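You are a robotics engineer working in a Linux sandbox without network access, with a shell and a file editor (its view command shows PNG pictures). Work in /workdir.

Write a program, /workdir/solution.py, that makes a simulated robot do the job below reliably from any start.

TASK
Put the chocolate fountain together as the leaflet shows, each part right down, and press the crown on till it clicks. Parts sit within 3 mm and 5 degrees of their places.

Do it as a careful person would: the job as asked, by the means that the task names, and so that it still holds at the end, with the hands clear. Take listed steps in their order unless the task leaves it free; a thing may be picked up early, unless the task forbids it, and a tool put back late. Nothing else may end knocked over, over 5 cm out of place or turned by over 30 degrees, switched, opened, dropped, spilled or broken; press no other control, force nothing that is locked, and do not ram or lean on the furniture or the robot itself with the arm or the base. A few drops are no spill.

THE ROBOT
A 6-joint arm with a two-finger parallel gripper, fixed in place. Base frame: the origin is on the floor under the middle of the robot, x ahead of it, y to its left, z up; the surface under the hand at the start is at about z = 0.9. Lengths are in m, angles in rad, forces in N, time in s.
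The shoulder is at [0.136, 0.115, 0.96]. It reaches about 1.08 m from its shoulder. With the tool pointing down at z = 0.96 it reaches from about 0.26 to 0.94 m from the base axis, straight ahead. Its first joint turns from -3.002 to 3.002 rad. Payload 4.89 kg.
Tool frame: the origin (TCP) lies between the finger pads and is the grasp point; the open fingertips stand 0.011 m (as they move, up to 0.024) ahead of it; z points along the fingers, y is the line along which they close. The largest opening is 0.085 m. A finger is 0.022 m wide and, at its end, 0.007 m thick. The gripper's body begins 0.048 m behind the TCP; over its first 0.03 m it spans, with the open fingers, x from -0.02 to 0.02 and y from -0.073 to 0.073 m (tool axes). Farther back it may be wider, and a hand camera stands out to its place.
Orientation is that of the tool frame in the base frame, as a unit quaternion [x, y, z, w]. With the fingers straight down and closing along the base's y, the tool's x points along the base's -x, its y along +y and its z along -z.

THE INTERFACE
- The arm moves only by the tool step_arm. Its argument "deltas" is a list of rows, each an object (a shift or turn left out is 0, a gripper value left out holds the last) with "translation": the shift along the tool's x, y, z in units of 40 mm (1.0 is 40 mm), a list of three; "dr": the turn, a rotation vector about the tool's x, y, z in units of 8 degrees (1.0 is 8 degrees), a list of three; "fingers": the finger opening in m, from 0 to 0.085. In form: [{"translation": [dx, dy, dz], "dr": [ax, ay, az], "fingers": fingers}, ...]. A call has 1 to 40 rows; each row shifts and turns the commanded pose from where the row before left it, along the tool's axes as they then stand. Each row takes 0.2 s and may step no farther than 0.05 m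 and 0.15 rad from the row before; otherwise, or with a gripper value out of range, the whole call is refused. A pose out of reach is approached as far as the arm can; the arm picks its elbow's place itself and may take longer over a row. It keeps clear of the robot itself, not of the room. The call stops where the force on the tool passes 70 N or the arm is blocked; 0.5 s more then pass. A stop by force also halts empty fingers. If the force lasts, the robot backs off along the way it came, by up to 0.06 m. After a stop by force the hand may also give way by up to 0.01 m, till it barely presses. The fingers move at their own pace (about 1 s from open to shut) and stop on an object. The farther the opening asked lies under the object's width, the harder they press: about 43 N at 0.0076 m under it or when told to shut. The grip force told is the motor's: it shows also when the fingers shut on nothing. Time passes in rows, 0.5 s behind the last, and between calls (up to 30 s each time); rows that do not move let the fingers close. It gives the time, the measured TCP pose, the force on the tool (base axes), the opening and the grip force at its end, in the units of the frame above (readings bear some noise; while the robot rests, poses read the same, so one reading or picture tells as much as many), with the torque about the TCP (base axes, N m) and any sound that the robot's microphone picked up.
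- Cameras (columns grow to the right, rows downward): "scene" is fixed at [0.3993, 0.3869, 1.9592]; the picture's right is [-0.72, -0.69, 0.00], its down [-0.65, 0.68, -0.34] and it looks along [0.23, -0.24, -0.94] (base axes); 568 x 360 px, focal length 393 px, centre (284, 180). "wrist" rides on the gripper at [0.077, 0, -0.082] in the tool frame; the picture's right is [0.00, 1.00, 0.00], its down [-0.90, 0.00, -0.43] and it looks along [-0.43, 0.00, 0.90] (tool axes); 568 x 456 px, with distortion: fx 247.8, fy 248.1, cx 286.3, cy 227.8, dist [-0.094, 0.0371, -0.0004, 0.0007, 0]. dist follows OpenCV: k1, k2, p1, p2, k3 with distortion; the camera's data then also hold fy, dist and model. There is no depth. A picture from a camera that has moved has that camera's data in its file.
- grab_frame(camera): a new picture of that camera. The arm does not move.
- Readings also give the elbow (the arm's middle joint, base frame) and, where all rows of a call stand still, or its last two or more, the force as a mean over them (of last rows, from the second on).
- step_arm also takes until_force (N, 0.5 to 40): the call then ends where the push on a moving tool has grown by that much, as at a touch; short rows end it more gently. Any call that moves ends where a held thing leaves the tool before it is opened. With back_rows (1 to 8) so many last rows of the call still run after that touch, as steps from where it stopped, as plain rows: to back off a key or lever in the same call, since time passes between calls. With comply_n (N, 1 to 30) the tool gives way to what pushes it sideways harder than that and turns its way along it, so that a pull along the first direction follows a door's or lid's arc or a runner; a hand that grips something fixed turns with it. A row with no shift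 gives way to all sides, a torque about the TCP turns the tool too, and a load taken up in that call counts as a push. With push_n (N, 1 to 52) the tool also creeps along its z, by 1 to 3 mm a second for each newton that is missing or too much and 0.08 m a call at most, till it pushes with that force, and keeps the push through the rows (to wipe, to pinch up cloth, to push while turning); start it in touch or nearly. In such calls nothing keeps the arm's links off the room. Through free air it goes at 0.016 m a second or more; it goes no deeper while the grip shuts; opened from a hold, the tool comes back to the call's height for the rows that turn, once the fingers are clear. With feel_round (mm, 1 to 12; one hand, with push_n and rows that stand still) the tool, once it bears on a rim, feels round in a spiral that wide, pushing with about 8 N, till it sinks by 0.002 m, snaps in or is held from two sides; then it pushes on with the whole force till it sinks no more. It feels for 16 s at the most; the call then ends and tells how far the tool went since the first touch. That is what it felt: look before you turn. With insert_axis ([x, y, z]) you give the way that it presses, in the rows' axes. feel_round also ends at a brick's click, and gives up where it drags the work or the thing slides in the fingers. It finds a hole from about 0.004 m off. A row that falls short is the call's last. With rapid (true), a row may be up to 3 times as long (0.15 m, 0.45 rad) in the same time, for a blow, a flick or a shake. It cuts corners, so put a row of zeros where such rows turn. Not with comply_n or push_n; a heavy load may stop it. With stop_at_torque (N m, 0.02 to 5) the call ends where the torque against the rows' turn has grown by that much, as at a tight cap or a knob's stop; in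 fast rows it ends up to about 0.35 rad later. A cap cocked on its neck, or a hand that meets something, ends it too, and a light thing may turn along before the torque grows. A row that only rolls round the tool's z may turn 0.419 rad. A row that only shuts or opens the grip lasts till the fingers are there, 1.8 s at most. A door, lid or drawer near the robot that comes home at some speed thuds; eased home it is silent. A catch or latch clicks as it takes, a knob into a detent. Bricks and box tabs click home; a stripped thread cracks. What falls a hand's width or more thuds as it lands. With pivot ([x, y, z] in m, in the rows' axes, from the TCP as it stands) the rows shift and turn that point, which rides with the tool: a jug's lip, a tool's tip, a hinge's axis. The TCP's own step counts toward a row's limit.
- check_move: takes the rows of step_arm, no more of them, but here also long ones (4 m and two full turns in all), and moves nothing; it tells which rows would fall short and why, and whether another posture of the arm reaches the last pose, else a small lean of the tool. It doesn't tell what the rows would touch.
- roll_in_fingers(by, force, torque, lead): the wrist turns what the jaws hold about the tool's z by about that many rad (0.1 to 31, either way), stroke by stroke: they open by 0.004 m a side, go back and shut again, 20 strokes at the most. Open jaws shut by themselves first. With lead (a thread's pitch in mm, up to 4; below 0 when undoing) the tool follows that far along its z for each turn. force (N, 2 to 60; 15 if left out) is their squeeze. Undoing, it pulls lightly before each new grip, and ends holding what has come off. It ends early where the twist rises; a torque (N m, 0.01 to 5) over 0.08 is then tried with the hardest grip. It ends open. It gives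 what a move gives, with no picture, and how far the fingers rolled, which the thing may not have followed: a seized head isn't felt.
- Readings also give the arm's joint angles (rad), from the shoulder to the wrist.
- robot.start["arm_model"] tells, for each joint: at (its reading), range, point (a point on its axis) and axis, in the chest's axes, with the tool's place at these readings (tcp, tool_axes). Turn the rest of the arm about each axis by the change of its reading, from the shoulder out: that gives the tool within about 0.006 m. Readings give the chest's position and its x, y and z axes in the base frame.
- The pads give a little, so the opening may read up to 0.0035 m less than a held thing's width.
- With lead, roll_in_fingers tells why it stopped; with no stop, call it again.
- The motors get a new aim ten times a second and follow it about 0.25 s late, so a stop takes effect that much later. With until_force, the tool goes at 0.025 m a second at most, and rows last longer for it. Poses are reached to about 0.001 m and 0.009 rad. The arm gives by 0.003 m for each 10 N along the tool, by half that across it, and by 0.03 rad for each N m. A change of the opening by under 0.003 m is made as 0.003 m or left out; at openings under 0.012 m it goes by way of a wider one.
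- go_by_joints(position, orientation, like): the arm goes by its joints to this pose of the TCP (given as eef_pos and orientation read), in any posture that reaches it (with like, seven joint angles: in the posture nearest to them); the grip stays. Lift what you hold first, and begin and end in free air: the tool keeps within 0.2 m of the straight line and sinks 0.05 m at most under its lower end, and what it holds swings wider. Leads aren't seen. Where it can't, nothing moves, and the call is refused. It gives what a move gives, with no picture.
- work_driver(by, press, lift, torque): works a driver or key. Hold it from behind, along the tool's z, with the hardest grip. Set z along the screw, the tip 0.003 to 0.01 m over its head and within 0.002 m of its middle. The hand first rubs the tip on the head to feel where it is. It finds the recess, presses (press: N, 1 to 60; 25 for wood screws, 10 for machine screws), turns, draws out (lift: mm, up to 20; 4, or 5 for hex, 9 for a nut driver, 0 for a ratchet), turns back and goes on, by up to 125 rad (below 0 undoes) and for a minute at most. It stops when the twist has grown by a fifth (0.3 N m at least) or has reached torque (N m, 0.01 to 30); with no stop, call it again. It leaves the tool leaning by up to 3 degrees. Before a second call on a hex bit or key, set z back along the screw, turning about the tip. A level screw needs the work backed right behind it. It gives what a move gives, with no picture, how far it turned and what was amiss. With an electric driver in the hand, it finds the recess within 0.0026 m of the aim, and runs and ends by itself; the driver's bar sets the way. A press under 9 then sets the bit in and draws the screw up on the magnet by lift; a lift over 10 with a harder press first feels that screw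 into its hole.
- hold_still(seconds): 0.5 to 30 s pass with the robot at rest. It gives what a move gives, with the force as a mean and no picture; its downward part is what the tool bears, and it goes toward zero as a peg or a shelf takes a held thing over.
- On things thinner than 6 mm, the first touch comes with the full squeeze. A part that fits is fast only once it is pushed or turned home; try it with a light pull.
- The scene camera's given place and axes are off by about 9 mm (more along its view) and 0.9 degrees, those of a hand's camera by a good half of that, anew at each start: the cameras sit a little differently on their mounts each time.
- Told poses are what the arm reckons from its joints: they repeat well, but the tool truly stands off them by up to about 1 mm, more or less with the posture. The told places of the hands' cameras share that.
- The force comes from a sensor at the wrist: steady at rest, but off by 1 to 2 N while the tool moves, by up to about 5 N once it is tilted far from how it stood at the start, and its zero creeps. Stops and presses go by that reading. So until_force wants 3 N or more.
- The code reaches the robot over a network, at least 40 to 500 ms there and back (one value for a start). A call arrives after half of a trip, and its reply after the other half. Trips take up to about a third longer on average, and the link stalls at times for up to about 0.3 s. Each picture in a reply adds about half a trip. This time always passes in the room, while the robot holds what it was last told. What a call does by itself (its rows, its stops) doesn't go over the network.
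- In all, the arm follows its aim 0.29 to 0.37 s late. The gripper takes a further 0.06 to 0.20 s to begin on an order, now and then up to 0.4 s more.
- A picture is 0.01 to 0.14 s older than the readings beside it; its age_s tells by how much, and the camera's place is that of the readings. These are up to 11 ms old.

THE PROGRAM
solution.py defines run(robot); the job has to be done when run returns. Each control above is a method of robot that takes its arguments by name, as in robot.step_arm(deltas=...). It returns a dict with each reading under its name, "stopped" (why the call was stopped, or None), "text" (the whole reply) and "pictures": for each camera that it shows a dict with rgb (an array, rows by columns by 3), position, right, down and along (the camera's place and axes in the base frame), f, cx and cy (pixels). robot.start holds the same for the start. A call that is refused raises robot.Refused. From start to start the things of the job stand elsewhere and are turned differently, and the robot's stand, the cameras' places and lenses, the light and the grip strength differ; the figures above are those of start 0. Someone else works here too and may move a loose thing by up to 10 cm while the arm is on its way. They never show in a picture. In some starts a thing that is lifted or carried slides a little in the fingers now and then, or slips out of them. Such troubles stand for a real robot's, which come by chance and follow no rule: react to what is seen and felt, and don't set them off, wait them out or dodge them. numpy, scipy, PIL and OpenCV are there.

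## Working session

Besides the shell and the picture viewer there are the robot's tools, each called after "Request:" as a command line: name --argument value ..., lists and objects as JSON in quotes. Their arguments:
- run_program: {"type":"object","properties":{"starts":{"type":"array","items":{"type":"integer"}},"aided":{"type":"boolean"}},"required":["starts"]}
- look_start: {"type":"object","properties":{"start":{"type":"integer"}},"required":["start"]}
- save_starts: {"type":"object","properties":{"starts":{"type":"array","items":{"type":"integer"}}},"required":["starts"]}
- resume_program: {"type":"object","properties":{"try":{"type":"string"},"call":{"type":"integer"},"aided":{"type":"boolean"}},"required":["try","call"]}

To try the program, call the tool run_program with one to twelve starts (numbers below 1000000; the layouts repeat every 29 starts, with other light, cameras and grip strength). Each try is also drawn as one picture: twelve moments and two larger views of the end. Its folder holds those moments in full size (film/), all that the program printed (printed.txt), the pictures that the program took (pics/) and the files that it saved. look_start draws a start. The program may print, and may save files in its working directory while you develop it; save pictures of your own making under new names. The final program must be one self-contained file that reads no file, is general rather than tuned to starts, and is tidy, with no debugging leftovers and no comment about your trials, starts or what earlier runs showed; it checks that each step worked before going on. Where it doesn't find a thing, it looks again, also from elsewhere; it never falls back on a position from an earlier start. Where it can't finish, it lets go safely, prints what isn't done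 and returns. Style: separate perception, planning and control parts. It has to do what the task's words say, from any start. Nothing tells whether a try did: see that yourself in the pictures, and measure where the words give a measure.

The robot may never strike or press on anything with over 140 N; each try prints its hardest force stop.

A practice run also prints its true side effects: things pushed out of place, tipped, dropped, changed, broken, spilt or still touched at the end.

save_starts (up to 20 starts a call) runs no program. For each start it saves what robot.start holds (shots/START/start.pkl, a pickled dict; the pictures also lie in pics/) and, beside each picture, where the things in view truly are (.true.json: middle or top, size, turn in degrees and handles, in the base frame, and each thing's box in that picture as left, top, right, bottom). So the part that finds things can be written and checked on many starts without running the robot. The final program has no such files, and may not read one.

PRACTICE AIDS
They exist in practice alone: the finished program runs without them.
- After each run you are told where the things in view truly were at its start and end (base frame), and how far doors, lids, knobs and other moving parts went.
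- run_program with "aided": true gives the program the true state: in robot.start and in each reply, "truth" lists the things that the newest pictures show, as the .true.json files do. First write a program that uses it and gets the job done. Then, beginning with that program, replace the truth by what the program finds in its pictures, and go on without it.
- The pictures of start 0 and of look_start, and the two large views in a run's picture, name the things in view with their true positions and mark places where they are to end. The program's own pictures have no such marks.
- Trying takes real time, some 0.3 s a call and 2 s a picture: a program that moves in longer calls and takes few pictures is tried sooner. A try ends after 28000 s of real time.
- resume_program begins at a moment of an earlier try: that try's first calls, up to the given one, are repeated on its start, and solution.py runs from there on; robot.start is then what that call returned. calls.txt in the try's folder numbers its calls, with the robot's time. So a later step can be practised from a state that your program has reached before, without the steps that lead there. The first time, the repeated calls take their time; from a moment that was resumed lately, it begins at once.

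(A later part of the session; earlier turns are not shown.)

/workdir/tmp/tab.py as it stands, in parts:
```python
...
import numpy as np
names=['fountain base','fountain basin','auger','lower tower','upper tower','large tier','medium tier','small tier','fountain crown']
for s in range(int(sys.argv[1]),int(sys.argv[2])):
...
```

View /workdir/tmp/a.png

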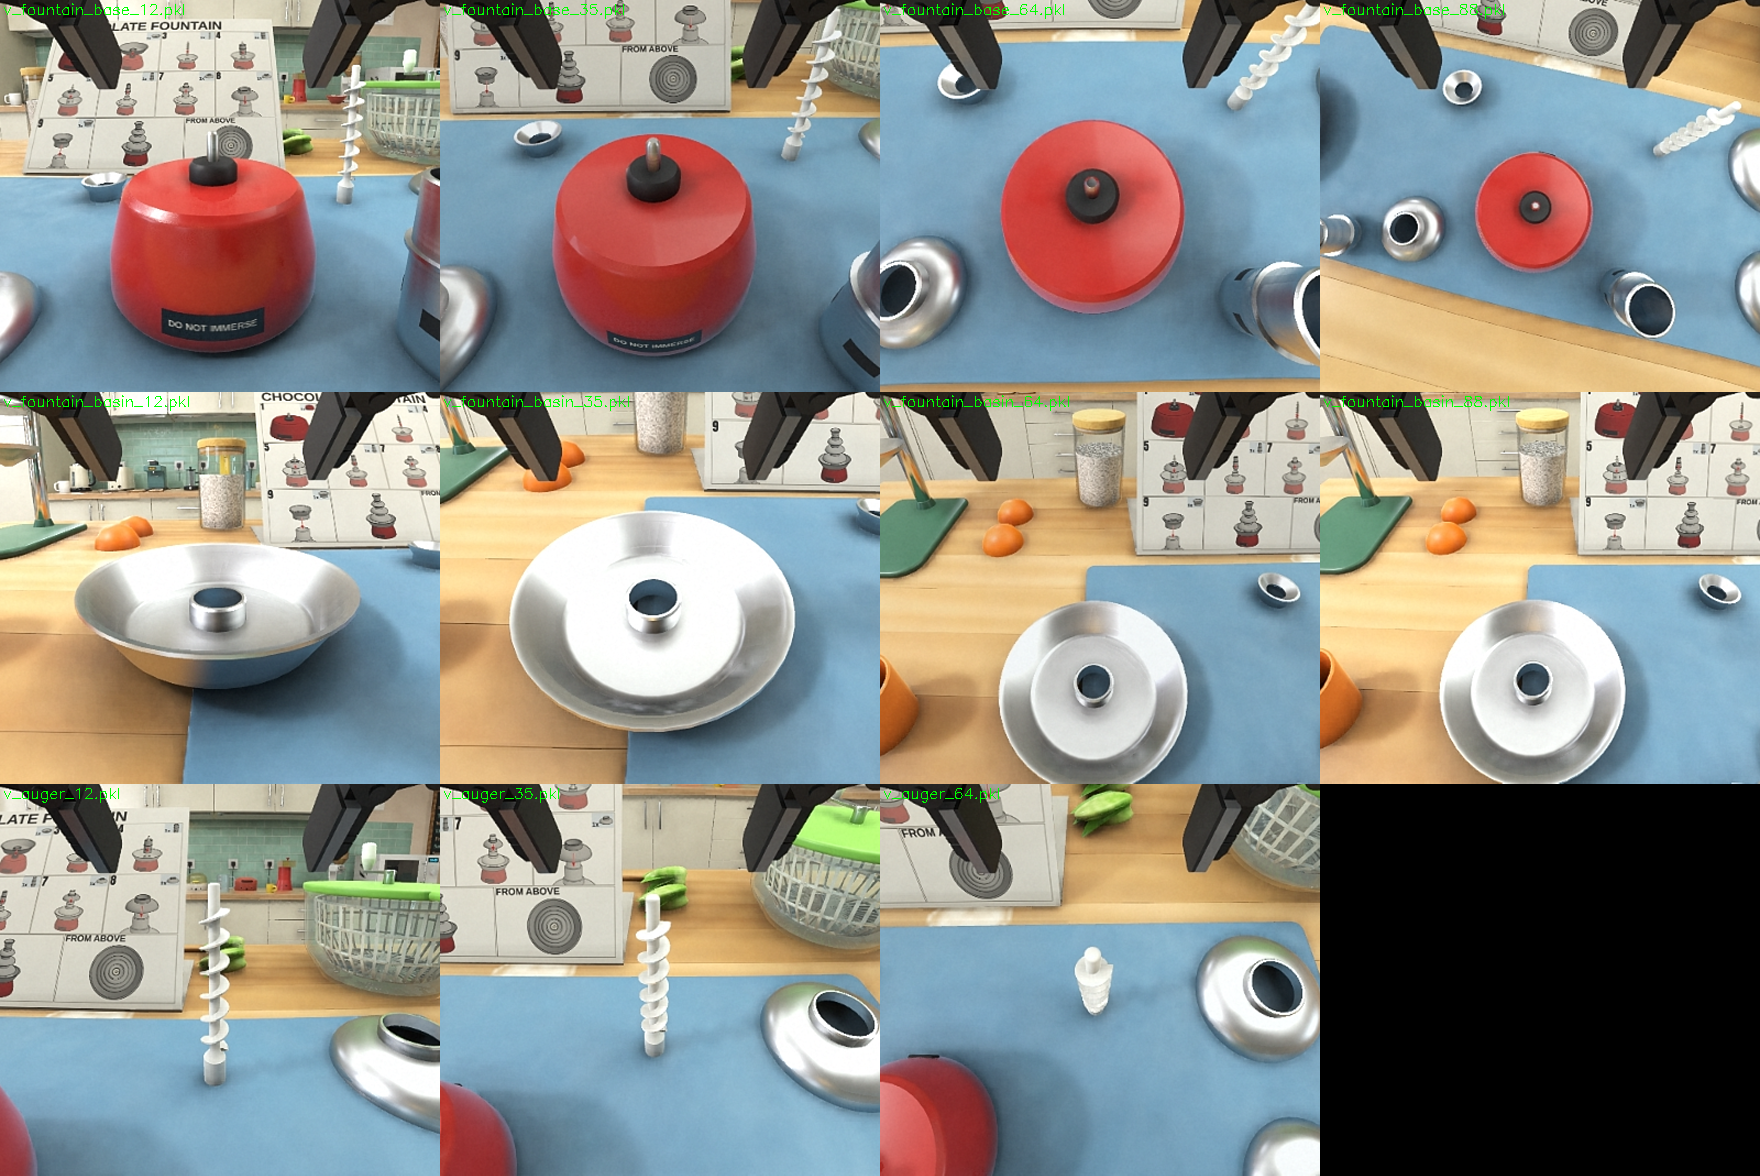

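View /workdir/tmp/b.png

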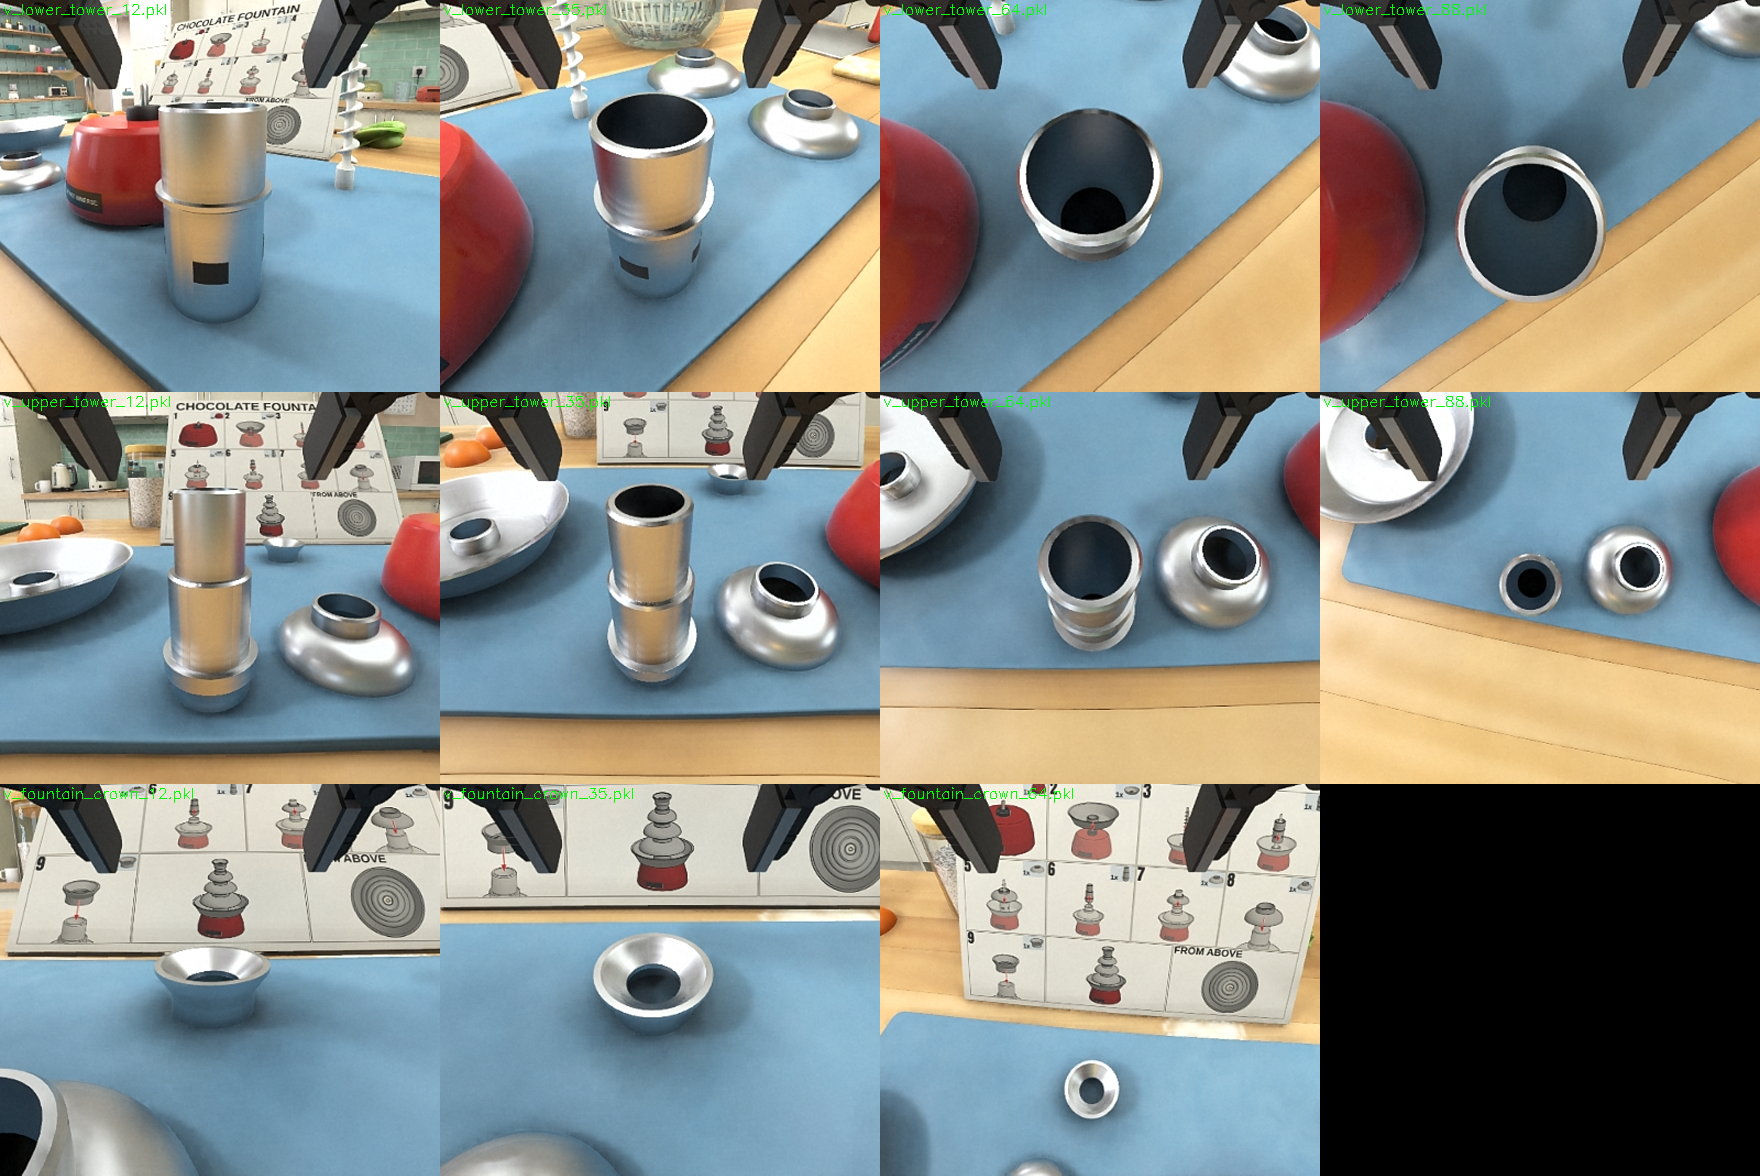

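View /workdir/tmp/c.png

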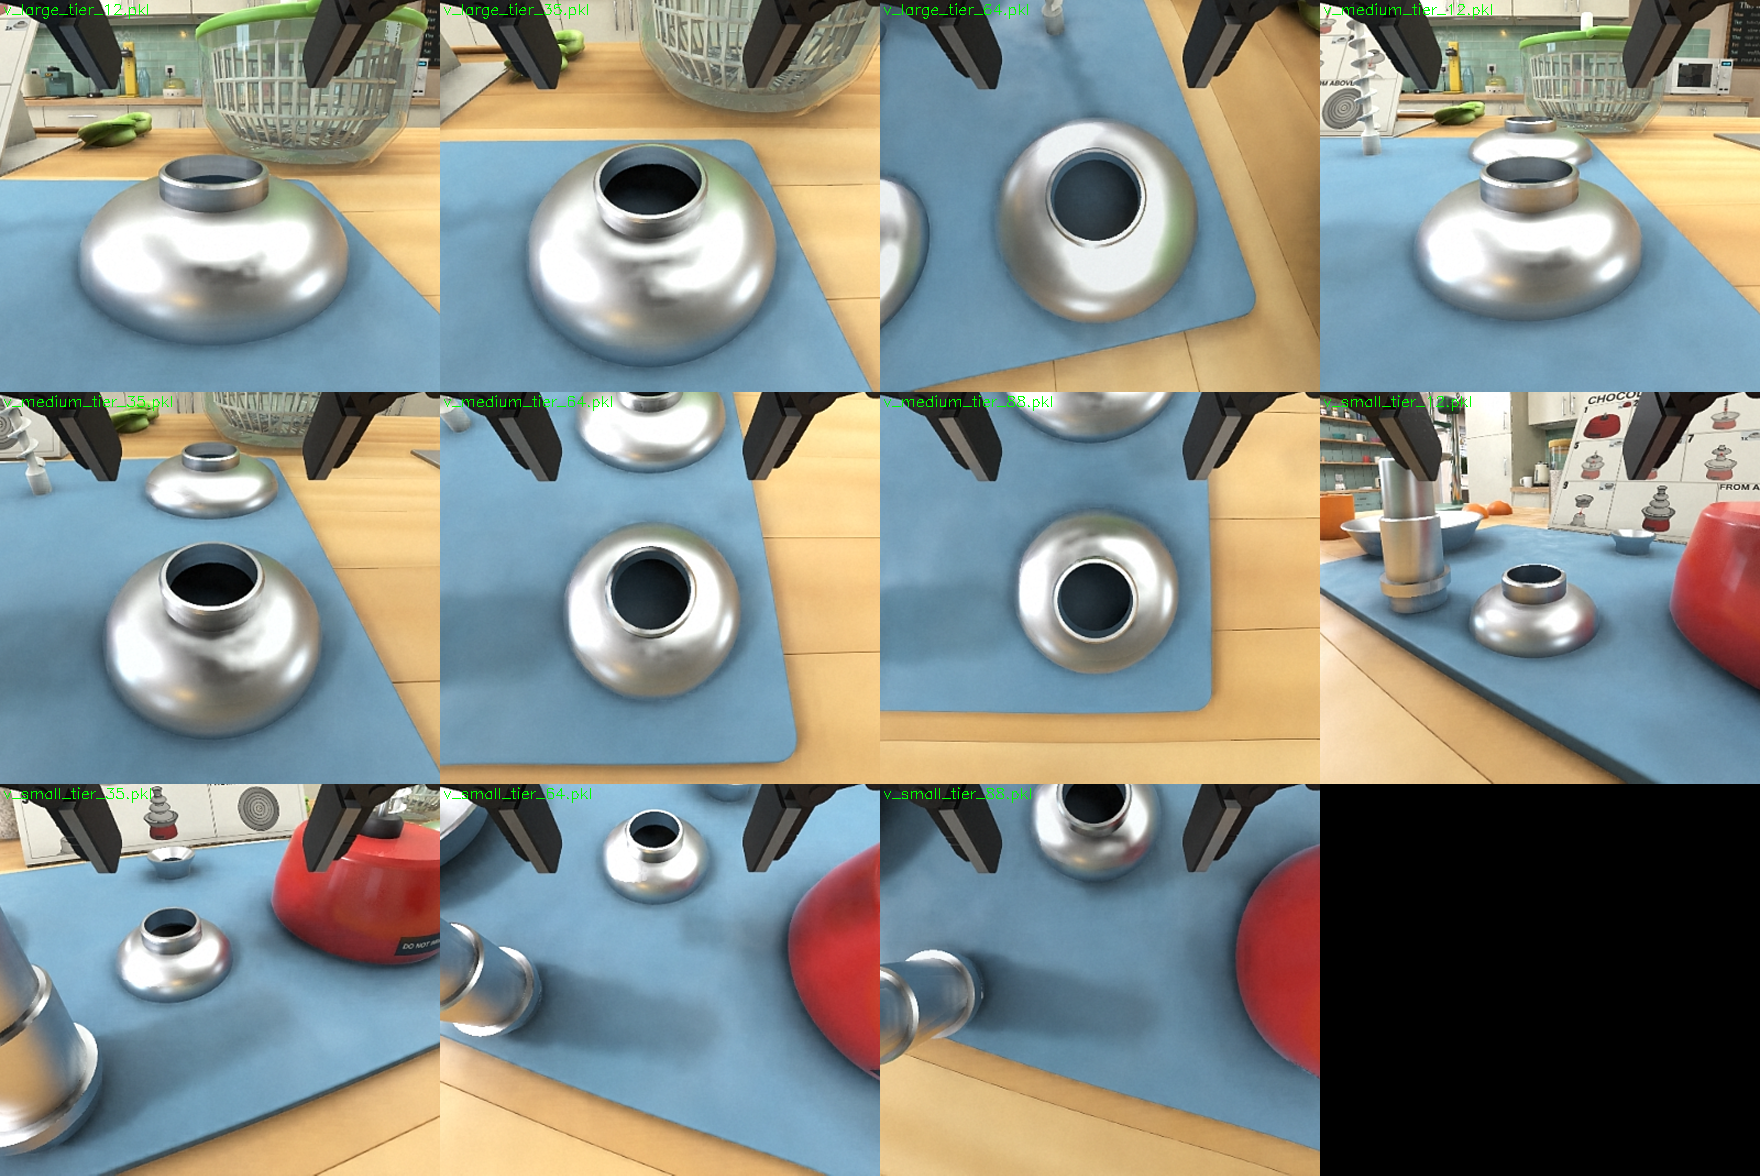

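```bash
cd /workdir; cat > tmp/rect.py <<'E'
import cv2,pickle,numpy as np,glob
def proj(c,X):
    M=np.array([c['right'],c['down'],c['along']]); q=(X-c['position'])@M.T
    x=q[...,0]/q[...,2];y=q[...,1]/q[...,2];k=c['dist'];r2=x*x+y*y
    g=1+k[0]*r2+k[1]*r2*r2
    return np.stack([c['f']*(x*g+2*k[2]*x*y+k[3]*(r2+2*x*x))+c['cx'],c['fy']*(y*g+k[2]*(r2+2*y*y)+2*k[3]*x*y)+c['cy']],-1)
out=[]
for n,w,h in [('lower tower',35,110),('upper tower',35,110),('fountain crown',35,110),('auger',35,165)]:
    d=pickle.load(open(f"runs/005_start4/v_{n.replace(' ','_')}_12.pkl",'rb'))
    t=[t for t in d['truth'] if t['name']==n][0];c=d['pic']
    o=np.array([*t['centre'][:2],0.908]);v=o-c['position'];v[2]=0;v/=np.linalg.norm(v);u=np.cross(v,[0,0,1])
    S=6
    a,b=np.meshgrid(np.arange(-w*S,w*S)/S,np.arange(165*S,-15*S,-1)/S)
    uv=proj(c,o+a[...,None]*u/1e3+b[...,None]*np.array([0,0,1e-3])).astype('f4')
    im=cv2.remap(c['rgb'][:,:,::-1],uv[...,0],uv[...,1],cv2.INTER_CUBIC)
    for z in range(0,165,10):
        cv2.line(im,(0,(165-z)*S),(25,(165-z)*S),(0,255,0)); cv2.putText(im,str(z),(26,(165-z)*S+4),0,0.4,(0,255,0))
        for x in range(-30,31,10): cv2.circle(im,((x+w)*S,(165-z)*S),1,(0,0,255),-1)
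    out.append(im)
cv2.imwrite('tmp/a.png',np.hstack(out))
E
python3 tmp/rect.py
```

```text
(no output)
```

View /workdir/tmp/a.png

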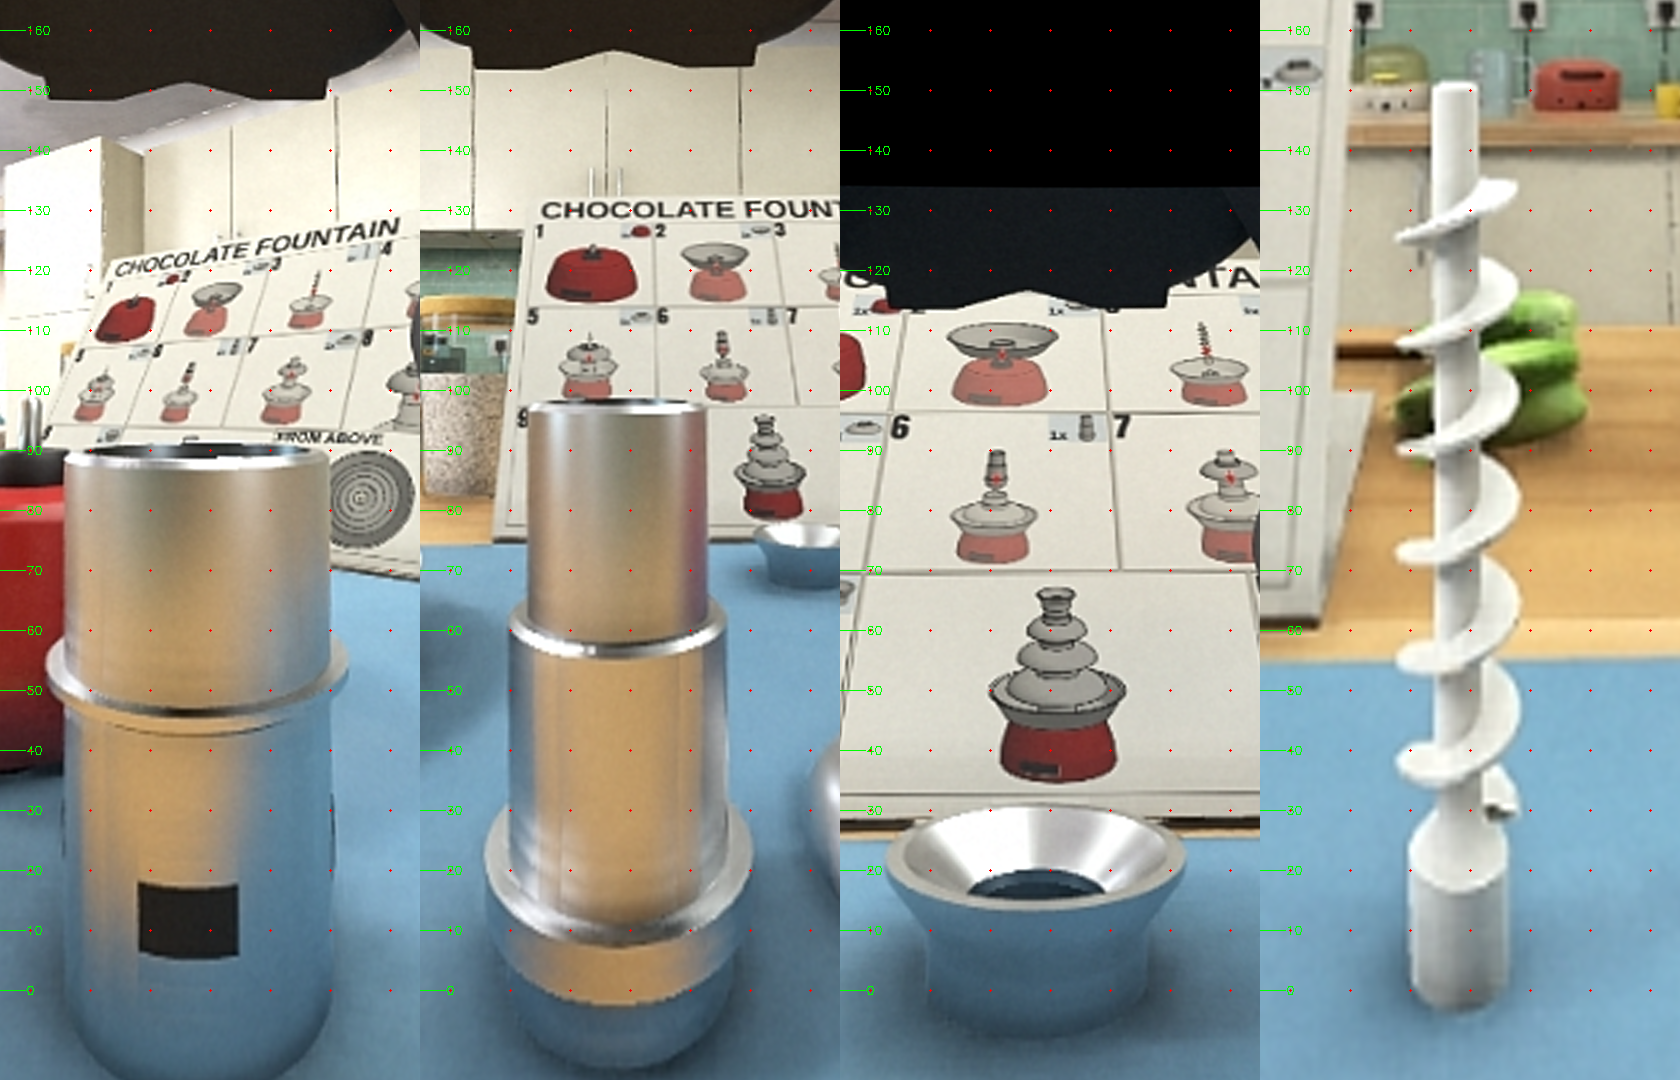

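```bash
cd /workdir; cat > tmp/rect2.py <<'E'
exec(open('tmp/rect.py').read().split('out=[]')[0])
out=[]
for n,w,h in [('fountain base',90,110),('fountain basin',90,110),('large tier',90,110),('small tier',90,165)]:
    d=pickle.load(open(f"runs/005_start4/v_{n.replace(' ','_')}_12.pkl",'rb'))
    t=[t for t in d['truth'] if t['name']==n][0];c=d['pic']
    o=np.array([*t['centre'][:2],0.908]);v=o-c['position'];v[2]=0;v/=np.linalg.norm(v);u=np.cross(v,[0,0,1])
    S=4;H=110 if not out or len(out)<2 else 60
    a,b=np.meshgrid(np.arange(-w*S,w*S)/S,np.arange(H*S,-20*S,-1)/S)
    uv=proj(c,o+a[...,None]*u/1e3+b[...,None]*np.array([0,0,1e-3])).astype('f4')
    im=cv2.remap(c['rgb'][:,:,::-1],uv[...,0],uv[...,1],cv2.INTER_CUBIC)
    for z in range(0,H,10):
        cv2.putText(im,str(z),(2,(H-z)*S+4),0,0.4,(0,255,0))
        for x in range(-80,81,10): cv2.circle(im,((x+w)*S,(H-z)*S),1,(0,255,0),-1)
    out.append(im)
cv2.imwrite('tmp/a.png',np.vstack([np.hstack(out[:2]),np.hstack(out[2:])]))
E
python3 tmp/rect2.py
```

```text
(no output)
```

View /workdir/tmp/a.png

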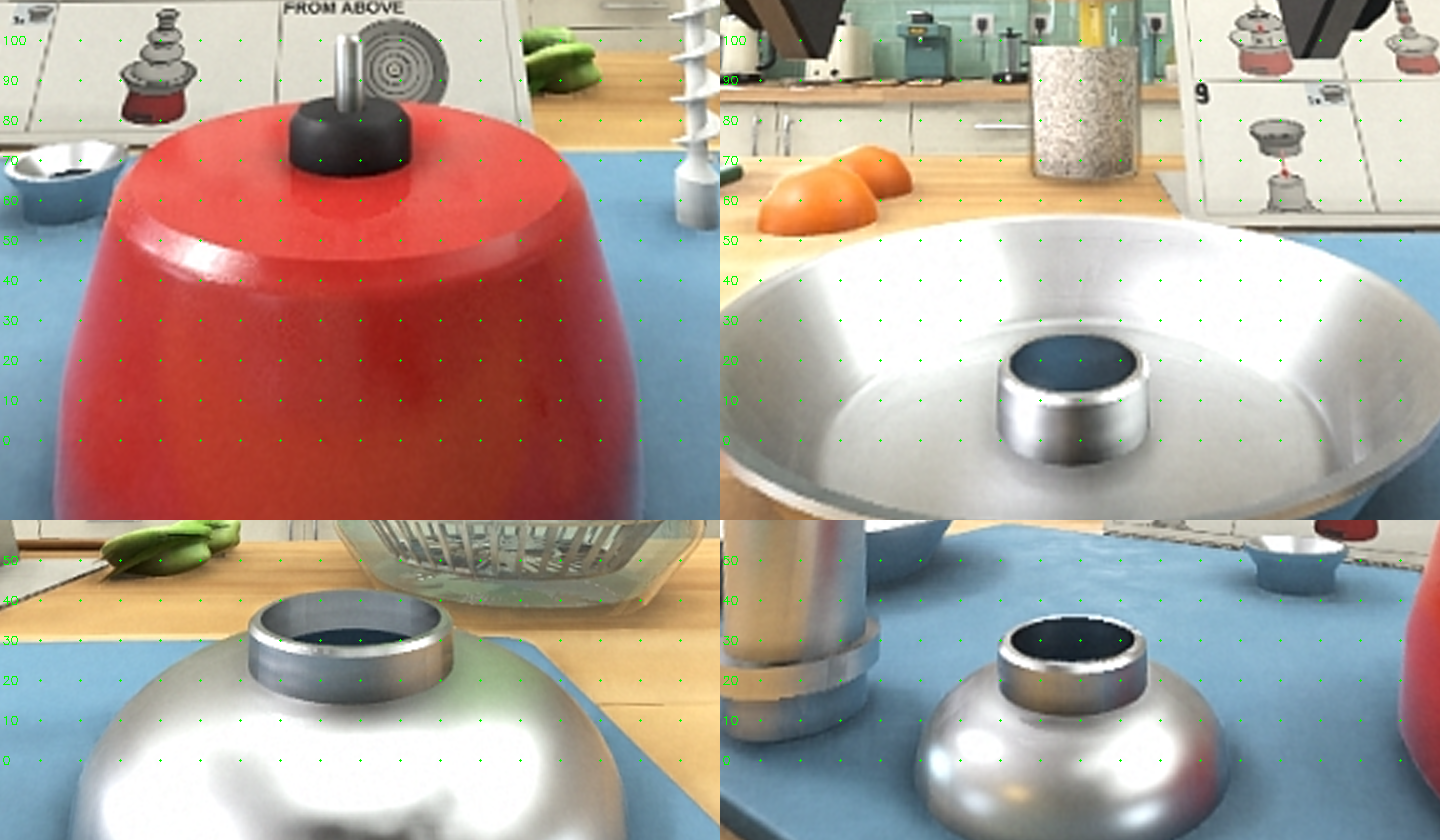

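```bash
cd /workdir; mkdir -p dev; cat > dev/geo.py <<'E'
import numpy as np, cv2, pickle, glob
from scipy.spatial.transform import Rotation as Rot
from scipy import ndimage
MM=1e-3
def unit(v): return v/np.linalg.norm(v,axis=-1,keepdims=True)
def rotm(v): return Rot.from_rotvec(v).as_matrix()
def frame(a):
    u=unit(np.cross(a,[0,1.,0] if abs(a[1])<0.9 else [1.,0,0])); return np.array([u,np.cross(a,u),a]).T
class Shape:
    def __init__(s,pts):
        s.v=np.array([p[:2] for p in pts],float)*MM
        s.tag=[p[2] if len(p)>2 else '' for p in pts]
    def hidden(s,P,eye):
        a=s.v;b=np.roll(a,-1,0)
        D=eye-P;L=np.linalg.norm(D,axis=1,keepdims=True);D=D/L
        dr=(b-a)[:,0];dh=(b-a)[:,1];dh=np.where(abs(dh)<1e-6,1e-6,dh)
        k=dr/dh
        r0=a[:,0]+k*(P[:,2:3]-a[:,1]);r1=k*D[:,2:3]
        A=(D[:,:2]**2).sum(1,keepdims=True)-r1**2
        B=(D[:,:2]*P[:,:2]).sum(1,keepdims=True)-r0*r1
        C=(P[:,:2]**2).sum(1,keepdims=True)-r0**2
        disc=B*B-A*C;ok=disc>0;sq=np.sqrt(np.maximum(disc,0));hit=np.zeros(len(P),bool)
        for sg in(-1,1):
            t=(-B+sg*sq)/A
            u=(P[:,2:3]+t*D[:,2:3]-a[:,1])/dh
            hit|=(ok&(t>0.8*MM)&(t<L)&(u>=0)&(u<=1)).any(1)
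        return hit
    def edges(s,eye,step):
        """points, tangents, outward directions, vertex weights"""
        a=s.v;b=np.roll(a,-1,0);d=unit(b-a);n=np.stack([d[:,1],-d[:,0]],1)
        out=[];er=np.hypot(*eye[:2]);ea=np.arctan2(eye[1],eye[0])
        for i,(r,h) in enumerate(a):
            if r>0 and 'x' not in s.tag[i]:
                m=max(12,int(2*np.pi*r/step));t=np.arange(m)*2*np.pi/m+ea;c=np.cos(t-ea)
                f1=n[i-1,0]*(er*c-r)+n[i-1,1]*(eye[2]-h);f2=n[i,0]*(er*c-r)+n[i,1]*(eye[2]-h)
                convex=d[i-1,0]*d[i,1]-d[i-1,1]*d[i,0]>0
                con=(f1*f2<0)&convex
                keep=con|((f1>0)&(f2>0)&('c' in s.tag[i]))
                t=t[keep];e=np.stack([np.cos(t),np.sin(t),0*t],1);nn=unit(n[i-1]+n[i])
                out.append((e*r+[0,0,h],np.cross([0,0,1],e),e*nn[0]+[0,0,nn[1]],np.full(len(t),i*1.),con[keep]))
            L=np.linalg.norm(b[i]-a[i])
            if L>2.5*MM and abs(n[i,0])>1e-3 and n[i,0]>0 and 's' not in s.tag[i]:
                c=(r*n[i,0]-n[i,1]*(eye[2]-h))/(n[i,0]*er)
                if abs(c)<1:
                    m=max(1,int(L/step));u=(np.arange(m)+.5)/m
                    for sg in(-1,1):
                        t=ea+sg*np.arccos(c);e=np.array([np.cos(t),np.sin(t),0]);q=a[i]+u[:,None]*(b[i]-a[i])
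                        out.append((q[:,:1]*e+q[:,1:]*[0,0,1],np.tile(d[i,0]*e+[0,0,d[i,1]],(m,1)),np.tile(n[i,0]*e+[0,0,n[i,1]],(m,1)),i+u,np.ones(m,bool)))
        P,T,N,I,C=[np.concatenate(x) for x in zip(*out)]
        k=~s.hidden(P+N*0.1*MM,eye)
        return P[k],T[k],N[k],I[k],C[k]
class View:
    def __init__(s,pic):
        s.pic=pic;s.rgb=pic['rgb'];s.c0=np.array(pic['position'],float)
        s.R0=Rot.from_matrix(np.array([pic['right'],pic['down'],pic['along']]).T).as_matrix()
        s.f=np.array([pic['f'],pic.get('fy',pic['f'])]);s.pp=np.array([pic['cx'],pic['cy']]);s.k=pic.get('dist',np.zeros(5))
        s.img=cv2.GaussianBlur(s.rgb.astype('f4'),(0,0),0.6)
        s.set(np.zeros(6))
    def set(s,cal):
        s.c=s.c0+s.R0@cal[:3];s.R=s.R0@rotm(cal[3:])
    def proj(s,X):
        q=(X-s.c)@s.R;z=np.maximum(q[...,2],1e-3);x=q[...,0]/z;y=q[...,1]/z;k=s.k;r2=x*x+y*y
        g=1+k[0]*r2+k[1]*r2*r2
        return np.stack([x*g+2*k[2]*x*y+k[3]*(r2+2*x*x),y*g+k[2]*(r2+2*y*y)+2*k[3]*x*y],-1)*s.f+s.pp
    def sample(s,uv):
        uv=uv.astype('f4');return cv2.remap(s.img,uv[...,0],uv[...,1],cv2.INTER_CUBIC,borderMode=cv2.BORDER_REPLICATE)
def match(view,shape,o,a,rng,step=3):
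    F=frame(a);eye=(view.c-o)@F
    P,T,N,I,C=shape.edges(eye,step*np.linalg.norm(eye)/view.f[0])
    X=o+P@F.T;uv=view.proj(X)
    J=np.stack([(view.proj(X+1e-5*e)-uv)/1e-5 for e in np.eye(3)],-1)
    t=unit(np.einsum('nij,nj->ni',J,T@F.T));n=np.stack([t[:,1],-t[:,0]],1)
    w=np.einsum('ni,nij->nj',n,J);sg=np.sign((w*(N@F.T)).sum(1))[:,None];n*=sg;w*=sg
    h,W=view.rgb.shape[:2];ok=(uv[:,0]>3)&(uv[:,0]<W-4)&(uv[:,1]>3)&(uv[:,1]<h-4)
    ss=np.arange(-rng-1,rng+1.01,0.5)
    prof=sum(view.sample(uv[:,None]+ss[None,:,None]*n[:,None]+k*t[:,None]) for k in(-1,0,1))/3
    g=prof[:,2:]-prof[:,:-2];ss=ss[1:-1]
    pol=np.array([(-1 if 'd' in shape.tag[int(i)] and i==int(i) else 0) for i in I])
    mag=np.linalg.norm(g,axis=2)/np.sqrt(3)
    pk=(mag[:,1:-1]>=mag[:,2:])&(mag[:,1:-1]>mag[:,:-2])
    sc=np.where(pk,np.sqrt(mag[:,1:-1])*np.exp(-0.5*(ss[1:-1]/(0.7*rng))**2),0)
    j=sc.argmax(1)+1;ar=np.arange(len(j));m0,m1,m2=mag[ar,j-1],mag[ar,j],mag[ar,j+1]
    off=ss[j]+0.25*(m0-m2)/np.minimum(m0-2*m1+m2,-1e-6)
    ok&=(sc.max(1)>0)&(m1>4)
    return dict(X=X,P=P,F=F,uv=uv,n=n,w=w,off=off,mag=m1,ok=ok,I=I,C=C,sign=np.sign(g[ar,j].sum(1)))
E
cat > dev/shapes0.py <<'E'
from geo import *
def tier(R,H,ri,ro):
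    hd=H-11
    dome=[(ro+(R-ro)*np.cos(t),hd*np.sin(t)) for t in np.radians([12,30,50,70])]
    return Shape([(R-2,0,'x'),(R,0,'c')]+dome+[(ro,hd,'c'),(ro,H-1),(ro-1,H,'x'),(ri,H,'c'),(ri,hd-1)])
SH={
'fountain base':Shape([(0,0),(67,0),(70,3),(70,20),(66,44),(60,66),(56,70,'c'),(15.5,70,'c'),(15.5,80),(13.5,82),(3.5,82,'x'),(3.5,99.5),(2,101),(0,101)]),
'fountain basin':Shape([(16.5,0),(63,0),(87,33),(87,35,'c'),(84,35,'x'),(61,3,'x'),(19,3,'c'),(19,19),(18,20,'x'),(16.5,20,'c')]),
'auger':Shape([(0,0),(8,0),(8,22),(4,27,'x'),(4,28,'xs'),(10,28,'xs'),(10,135,'xs'),(4,135,'x'),(4,152,'c'),(0,152)]),
'lower tower':Shape([(20,0),(23,0),(23,52,'x'),(26,52),(26,55,'c'),(22.8,55,'x'),(22.8,89),(21.8,90,'x'),(20,90,'c')]),
'upper tower':Shape([(13,0),(19,0),(19,12,'x'),(23,12,'c'),(23,22,'c'),(18.7,22,'x'),(18.7,61),(17.7,62,'x'),(15.5,62,'x'),(15.5,97),(14.5,98,'x'),(13,98,'c')]),
'large tier':tier(64,35,23.5,26.5),
'medium tier':tier(52,32,19.5,22.5),
'small tier':tier(40,29,16,19),
'fountain crown':Shape([(16,0),(19,0),(19,10,'x'),(26,21),(26,22,'c'),(23,22,'c'),(13,12,'c'),(13,10),(16,10,'x')]),
}
E
cat > dev/dims.py <<'E'
import sys;sys.path.insert(0,'/workdir/dev')
from shapes0 import *
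np.set_printoptions(precision=2,suppress=True,linewidth=150)
names=list(SH)
data=[]
for f in sorted(glob.glob('runs/005_start4/v_*.pkl')):
    d=pickle.load(open(f,'rb'));n=[n for n in names if n.replace(' ','_') in f][0]
    t=[t for t in d['truth'] if t['name']==n][0]
    if n=='small tier' and '_12' in f: continue
    if n=='small tier' and '_35' in f and t['centre'][0]<0.7: continue
    data.append((n,View(d['pic']),f,np.array([*t['centre'][:2],0.908])))
O={n:o.copy() for n,_,_,o in data};O0={n:o.copy() for n,o in O.items()}
V0={n:SH[n].v.copy() for n in names}
idx={};k=6
for n in names: idx[n]=k;k+=3+2*len(SH[n].v)
K0=k;k+=6*len(data)
cal=np.zeros(6);A=np.array([0,0,1.]);pv=np.zeros((len(data),6))
for it,rng in enumerate([10,10,8,8,6,6,4,4,3,3,3,2,2,2,2,2]):
    H=np.zeros((k,k));b=np.zeros(k);res=[]
    for vi,(n,v,f,_) in enumerate(data):
        v.set(cal+pv[vi]);m=match(v,SH[n],O[n],A,rng);ok=m['ok']
        X,w,off,I=m['X'][ok],m['w'][ok],m['off'][ok],m['I'][ok]
        J=np.zeros((len(X),k));J[:,:3]=-w@v.R0;J[:,3:6]=-np.cross(X-v.c,w)@v.R;i0=idx[n];J[:,i0:i0+3]=w
        J[:,K0+6*vi:K0+6*vi+6]=J[:,:6]
        e=X-O[n];e[:,2]=0;wr=(w*unit(e)).sum(1);i=I.astype(int);u=I-i;ar=np.arange(len(X));nv=len(SH[n].v)
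        for ii,ww in((i,1-u),((i+1)%nv,u)):
            J[ar,i0+3+2*ii]+=ww*wr;J[ar,i0+4+2*ii]+=ww*w[:,2]
        W=np.minimum(m['mag'][ok]/20,1)/(1+(off/(0.25*rng))**2)/(0.5*rng)**2
        H+=J.T@(J*W[:,None]);b+=J.T@(W*off);res+=list(off)
    def prior(i,val,sig): H[i,i]+=1/sig**2;b[i]-=val/sig**2
    for i in range(6):
        prior(i,cal[i],0.005 if i<3 else 0.01)
        for vi in range(len(data)): prior(K0+6*vi+i,pv[vi,i],0.0001 if i<3 else 0.0003)
    for n in names:
        for i in range(3): prior(idx[n]+i,(O[n]-O0[n])[i],0.0005 if i<2 else 0.0003)
        dv=(SH[n].v-V0[n]).ravel()
        for i in range(len(dv)):
            fixed=(i%2==1 and (V0[n].ravel()[i]==0 or V0[n].ravel()[i]==V0[n][:,1].max())) or (i%2==0 and V0[n].ravel()[i]in(0,V0[n][:,0].max()))
            prior(idx[n]+3+i,dv[i],(0.00003 if fixed else 0.0006) if it>2 else 0.00003)
    x=np.linalg.solve(H,b);cal+=x[:6];pv+=x[K0:].reshape(-1,6)
    for n in names:
        O[n]+=x[idx[n]:idx[n]+3];SH[n].v+=x[idx[n]+3:idx[n]+3+SH[n].v.size].reshape(-1,2)
    print(rng,np.median(np.abs(res)).round(3),cal[:3]*1e3,np.degrees(cal[3:]))
for n in names: print(n,(O[n]-O0[n])*1e3,' '.join(f'({r:.1f},{h:.1f})' for r,h in SH[n].v*1e3))
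print(np.abs(pv).max(0)*1e3)
tiles={}
for vi,(n,v,f,_) in enumerate(data):
    v.set(cal+pv[vi]);m=match(v,SH[n],O[n],A,2);lo=m['uv'].min(0)-8;hi=m['uv'].max(0)+8;c=(lo+hi)/2;S=430/max(hi-lo)
    M=np.array([[-S,0,215+S*c[0]],[0,-S,215+S*c[1]]]);im=cv2.warpAffine(v.rgb[:,:,::-1],M,(430,430),flags=cv2.INTER_CUBIC)
    for p,o,k_ in zip(m['uv'],m['off'],m['ok']):
        q=M@[*p,1];cv2.circle(im,(int(q[0]*16),int(q[1]*16)),20,(0,255,0) if k_ and abs(o)<.6 else(0,0,255),-1,cv2.LINE_AA,4)
    tiles.setdefault(n,[]).append(im)
for j in range(3):
    cv2.imwrite(f'tmp/f{j}.png',np.vstack([np.hstack((tiles[n]+[tiles[n][0]*0]*3)[:4]) for n in names[3*j:3*j+3]]))
E
time python3 dev/dims.py
```

```text
10 2.783 [-0.6  -0.34 -2.76] [-0.11 -0.03 -0.01]
10 2.337 [-1.15 -0.71 -4.95] [-0.22 -0.05  0.1 ]
8 1.647 [-1.41 -0.93 -6.18] [-0.27 -0.11  0.24]
8 1.317 [-1.83 -1.27 -6.9 ] [-0.36 -0.06  0.31]
6 0.7 [-2.18 -1.46 -7.13] [-0.39  0.04  0.31]
6 0.535 [-2.44 -1.66 -7.15] [-0.43  0.13  0.3 ]
4 0.444 [-2.48 -1.82 -6.99] [-0.46  0.15  0.3 ]
4 0.351 [-2.47 -1.92 -6.93] [-0.49  0.15  0.31]
3 0.299 [-2.41 -2.   -6.85] [-0.51  0.13  0.31]
3 0.248 [-2.36 -2.09 -6.84] [-0.54  0.12  0.3 ]
3 0.227 [-2.34 -2.17 -6.86] [-0.57  0.12  0.3 ]
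2 0.209 [-2.31 -2.19 -6.8 ] [-0.58  0.11  0.29]
2 0.185 [-2.31 -2.21 -6.78] [-0.58  0.12  0.28]
2 0.175 [-2.32 -2.22 -6.78] [-0.58  0.12  0.28]
2 0.174 [-2.32 -2.22 -6.77] [-0.58  0.12  0.27]
2 0.173 [-2.32 -2.21 -6.78] [-0.58  0.12  0.27]
fountain base [-0.11  0.84 -0.54] (0.0,0.0) (67.0,0.0) (70.0,3.1) (70.0,19.6) (64.1,43.5) (58.1,65.5) (57.4,68.0) (15.6,70.4) (15.8,79.8) (13.7,82.4) (3.3,82.0) (3.2,99.5) (2.5,101.0) (0.0,101.0)
fountain basin [ 0.37  0.08 -0.37] (17.0,0.0) (64.4,-0.0) (87.0,32.6) (87.0,35.0) (84.0,35.0) (61.0,3.0) (19.7,2.9) (18.8,18.5) (18.0,20.0) (16.4,18.0)
auger [-0.2   0.54 -0.01] (0.0,0.0) (8.4,0.0) (8.4,21.9) (4.0,27.0) (4.0,28.0) (10.0,28.0) (10.0,135.0) (4.2,135.0) (3.8,152.0) (0.0,152.0)
lower tower [0.07 0.39 0.05] (20.1,0.0) (23.3,-0.0) (23.1,52.0) (26.0,52.7) (26.0,54.8) (23.0,55.0) (23.0,88.3) (21.8,90.0) (19.9,90.0)
upper tower [-0.02  0.27  0.14] (12.4,0.0) (18.7,0.0) (19.0,12.0) (23.0,13.4) (23.0,21.6) (19.0,22.0) (19.0,60.9) (17.7,62.0) (15.8,62.0) (15.8,96.7) (14.5,98.0) (12.4,98.0)
large tier [0.09 0.43 0.07] (62.0,0.0) (64.0,-0.0) (63.0,5.3) (59.0,12.1) (50.8,18.4) (39.3,22.6) (26.5,24.0) (26.5,33.8) (25.5,35.0) (23.4,35.0) (23.6,22.8)
medium tier [0.13 0.55 0.04] (50.0,0.0) (52.0,-0.0) (51.1,4.5) (48.1,10.5) (41.6,16.0) (32.6,19.7) (22.5,20.9) (21.6,31.4) (21.5,32.0) (19.4,32.0) (19.6,19.9)
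small tier [0.66 0.29 0.2 ] (38.0,0.0) (40.0,-0.0) (39.6,3.8) (37.1,9.1) (32.5,13.8) (26.2,16.9) (19.2,17.9) (18.9,27.7) (18.0,29.0) (16.2,29.0) (16.3,17.1)
fountain crown [0.17 0.55 0.32] (16.2,0.0) (19.4,-0.0) (18.4,10.5) (26.0,21.9) (26.0,22.0) (23.0,22.0) (12.4,12.8) (12.8,9.9) (16.0,10.0)
[0.12 0.17 0.11 0.31 0.2  0.11]
real	0m3.202s
user	0m5.133s
sys	0m0.279s
```

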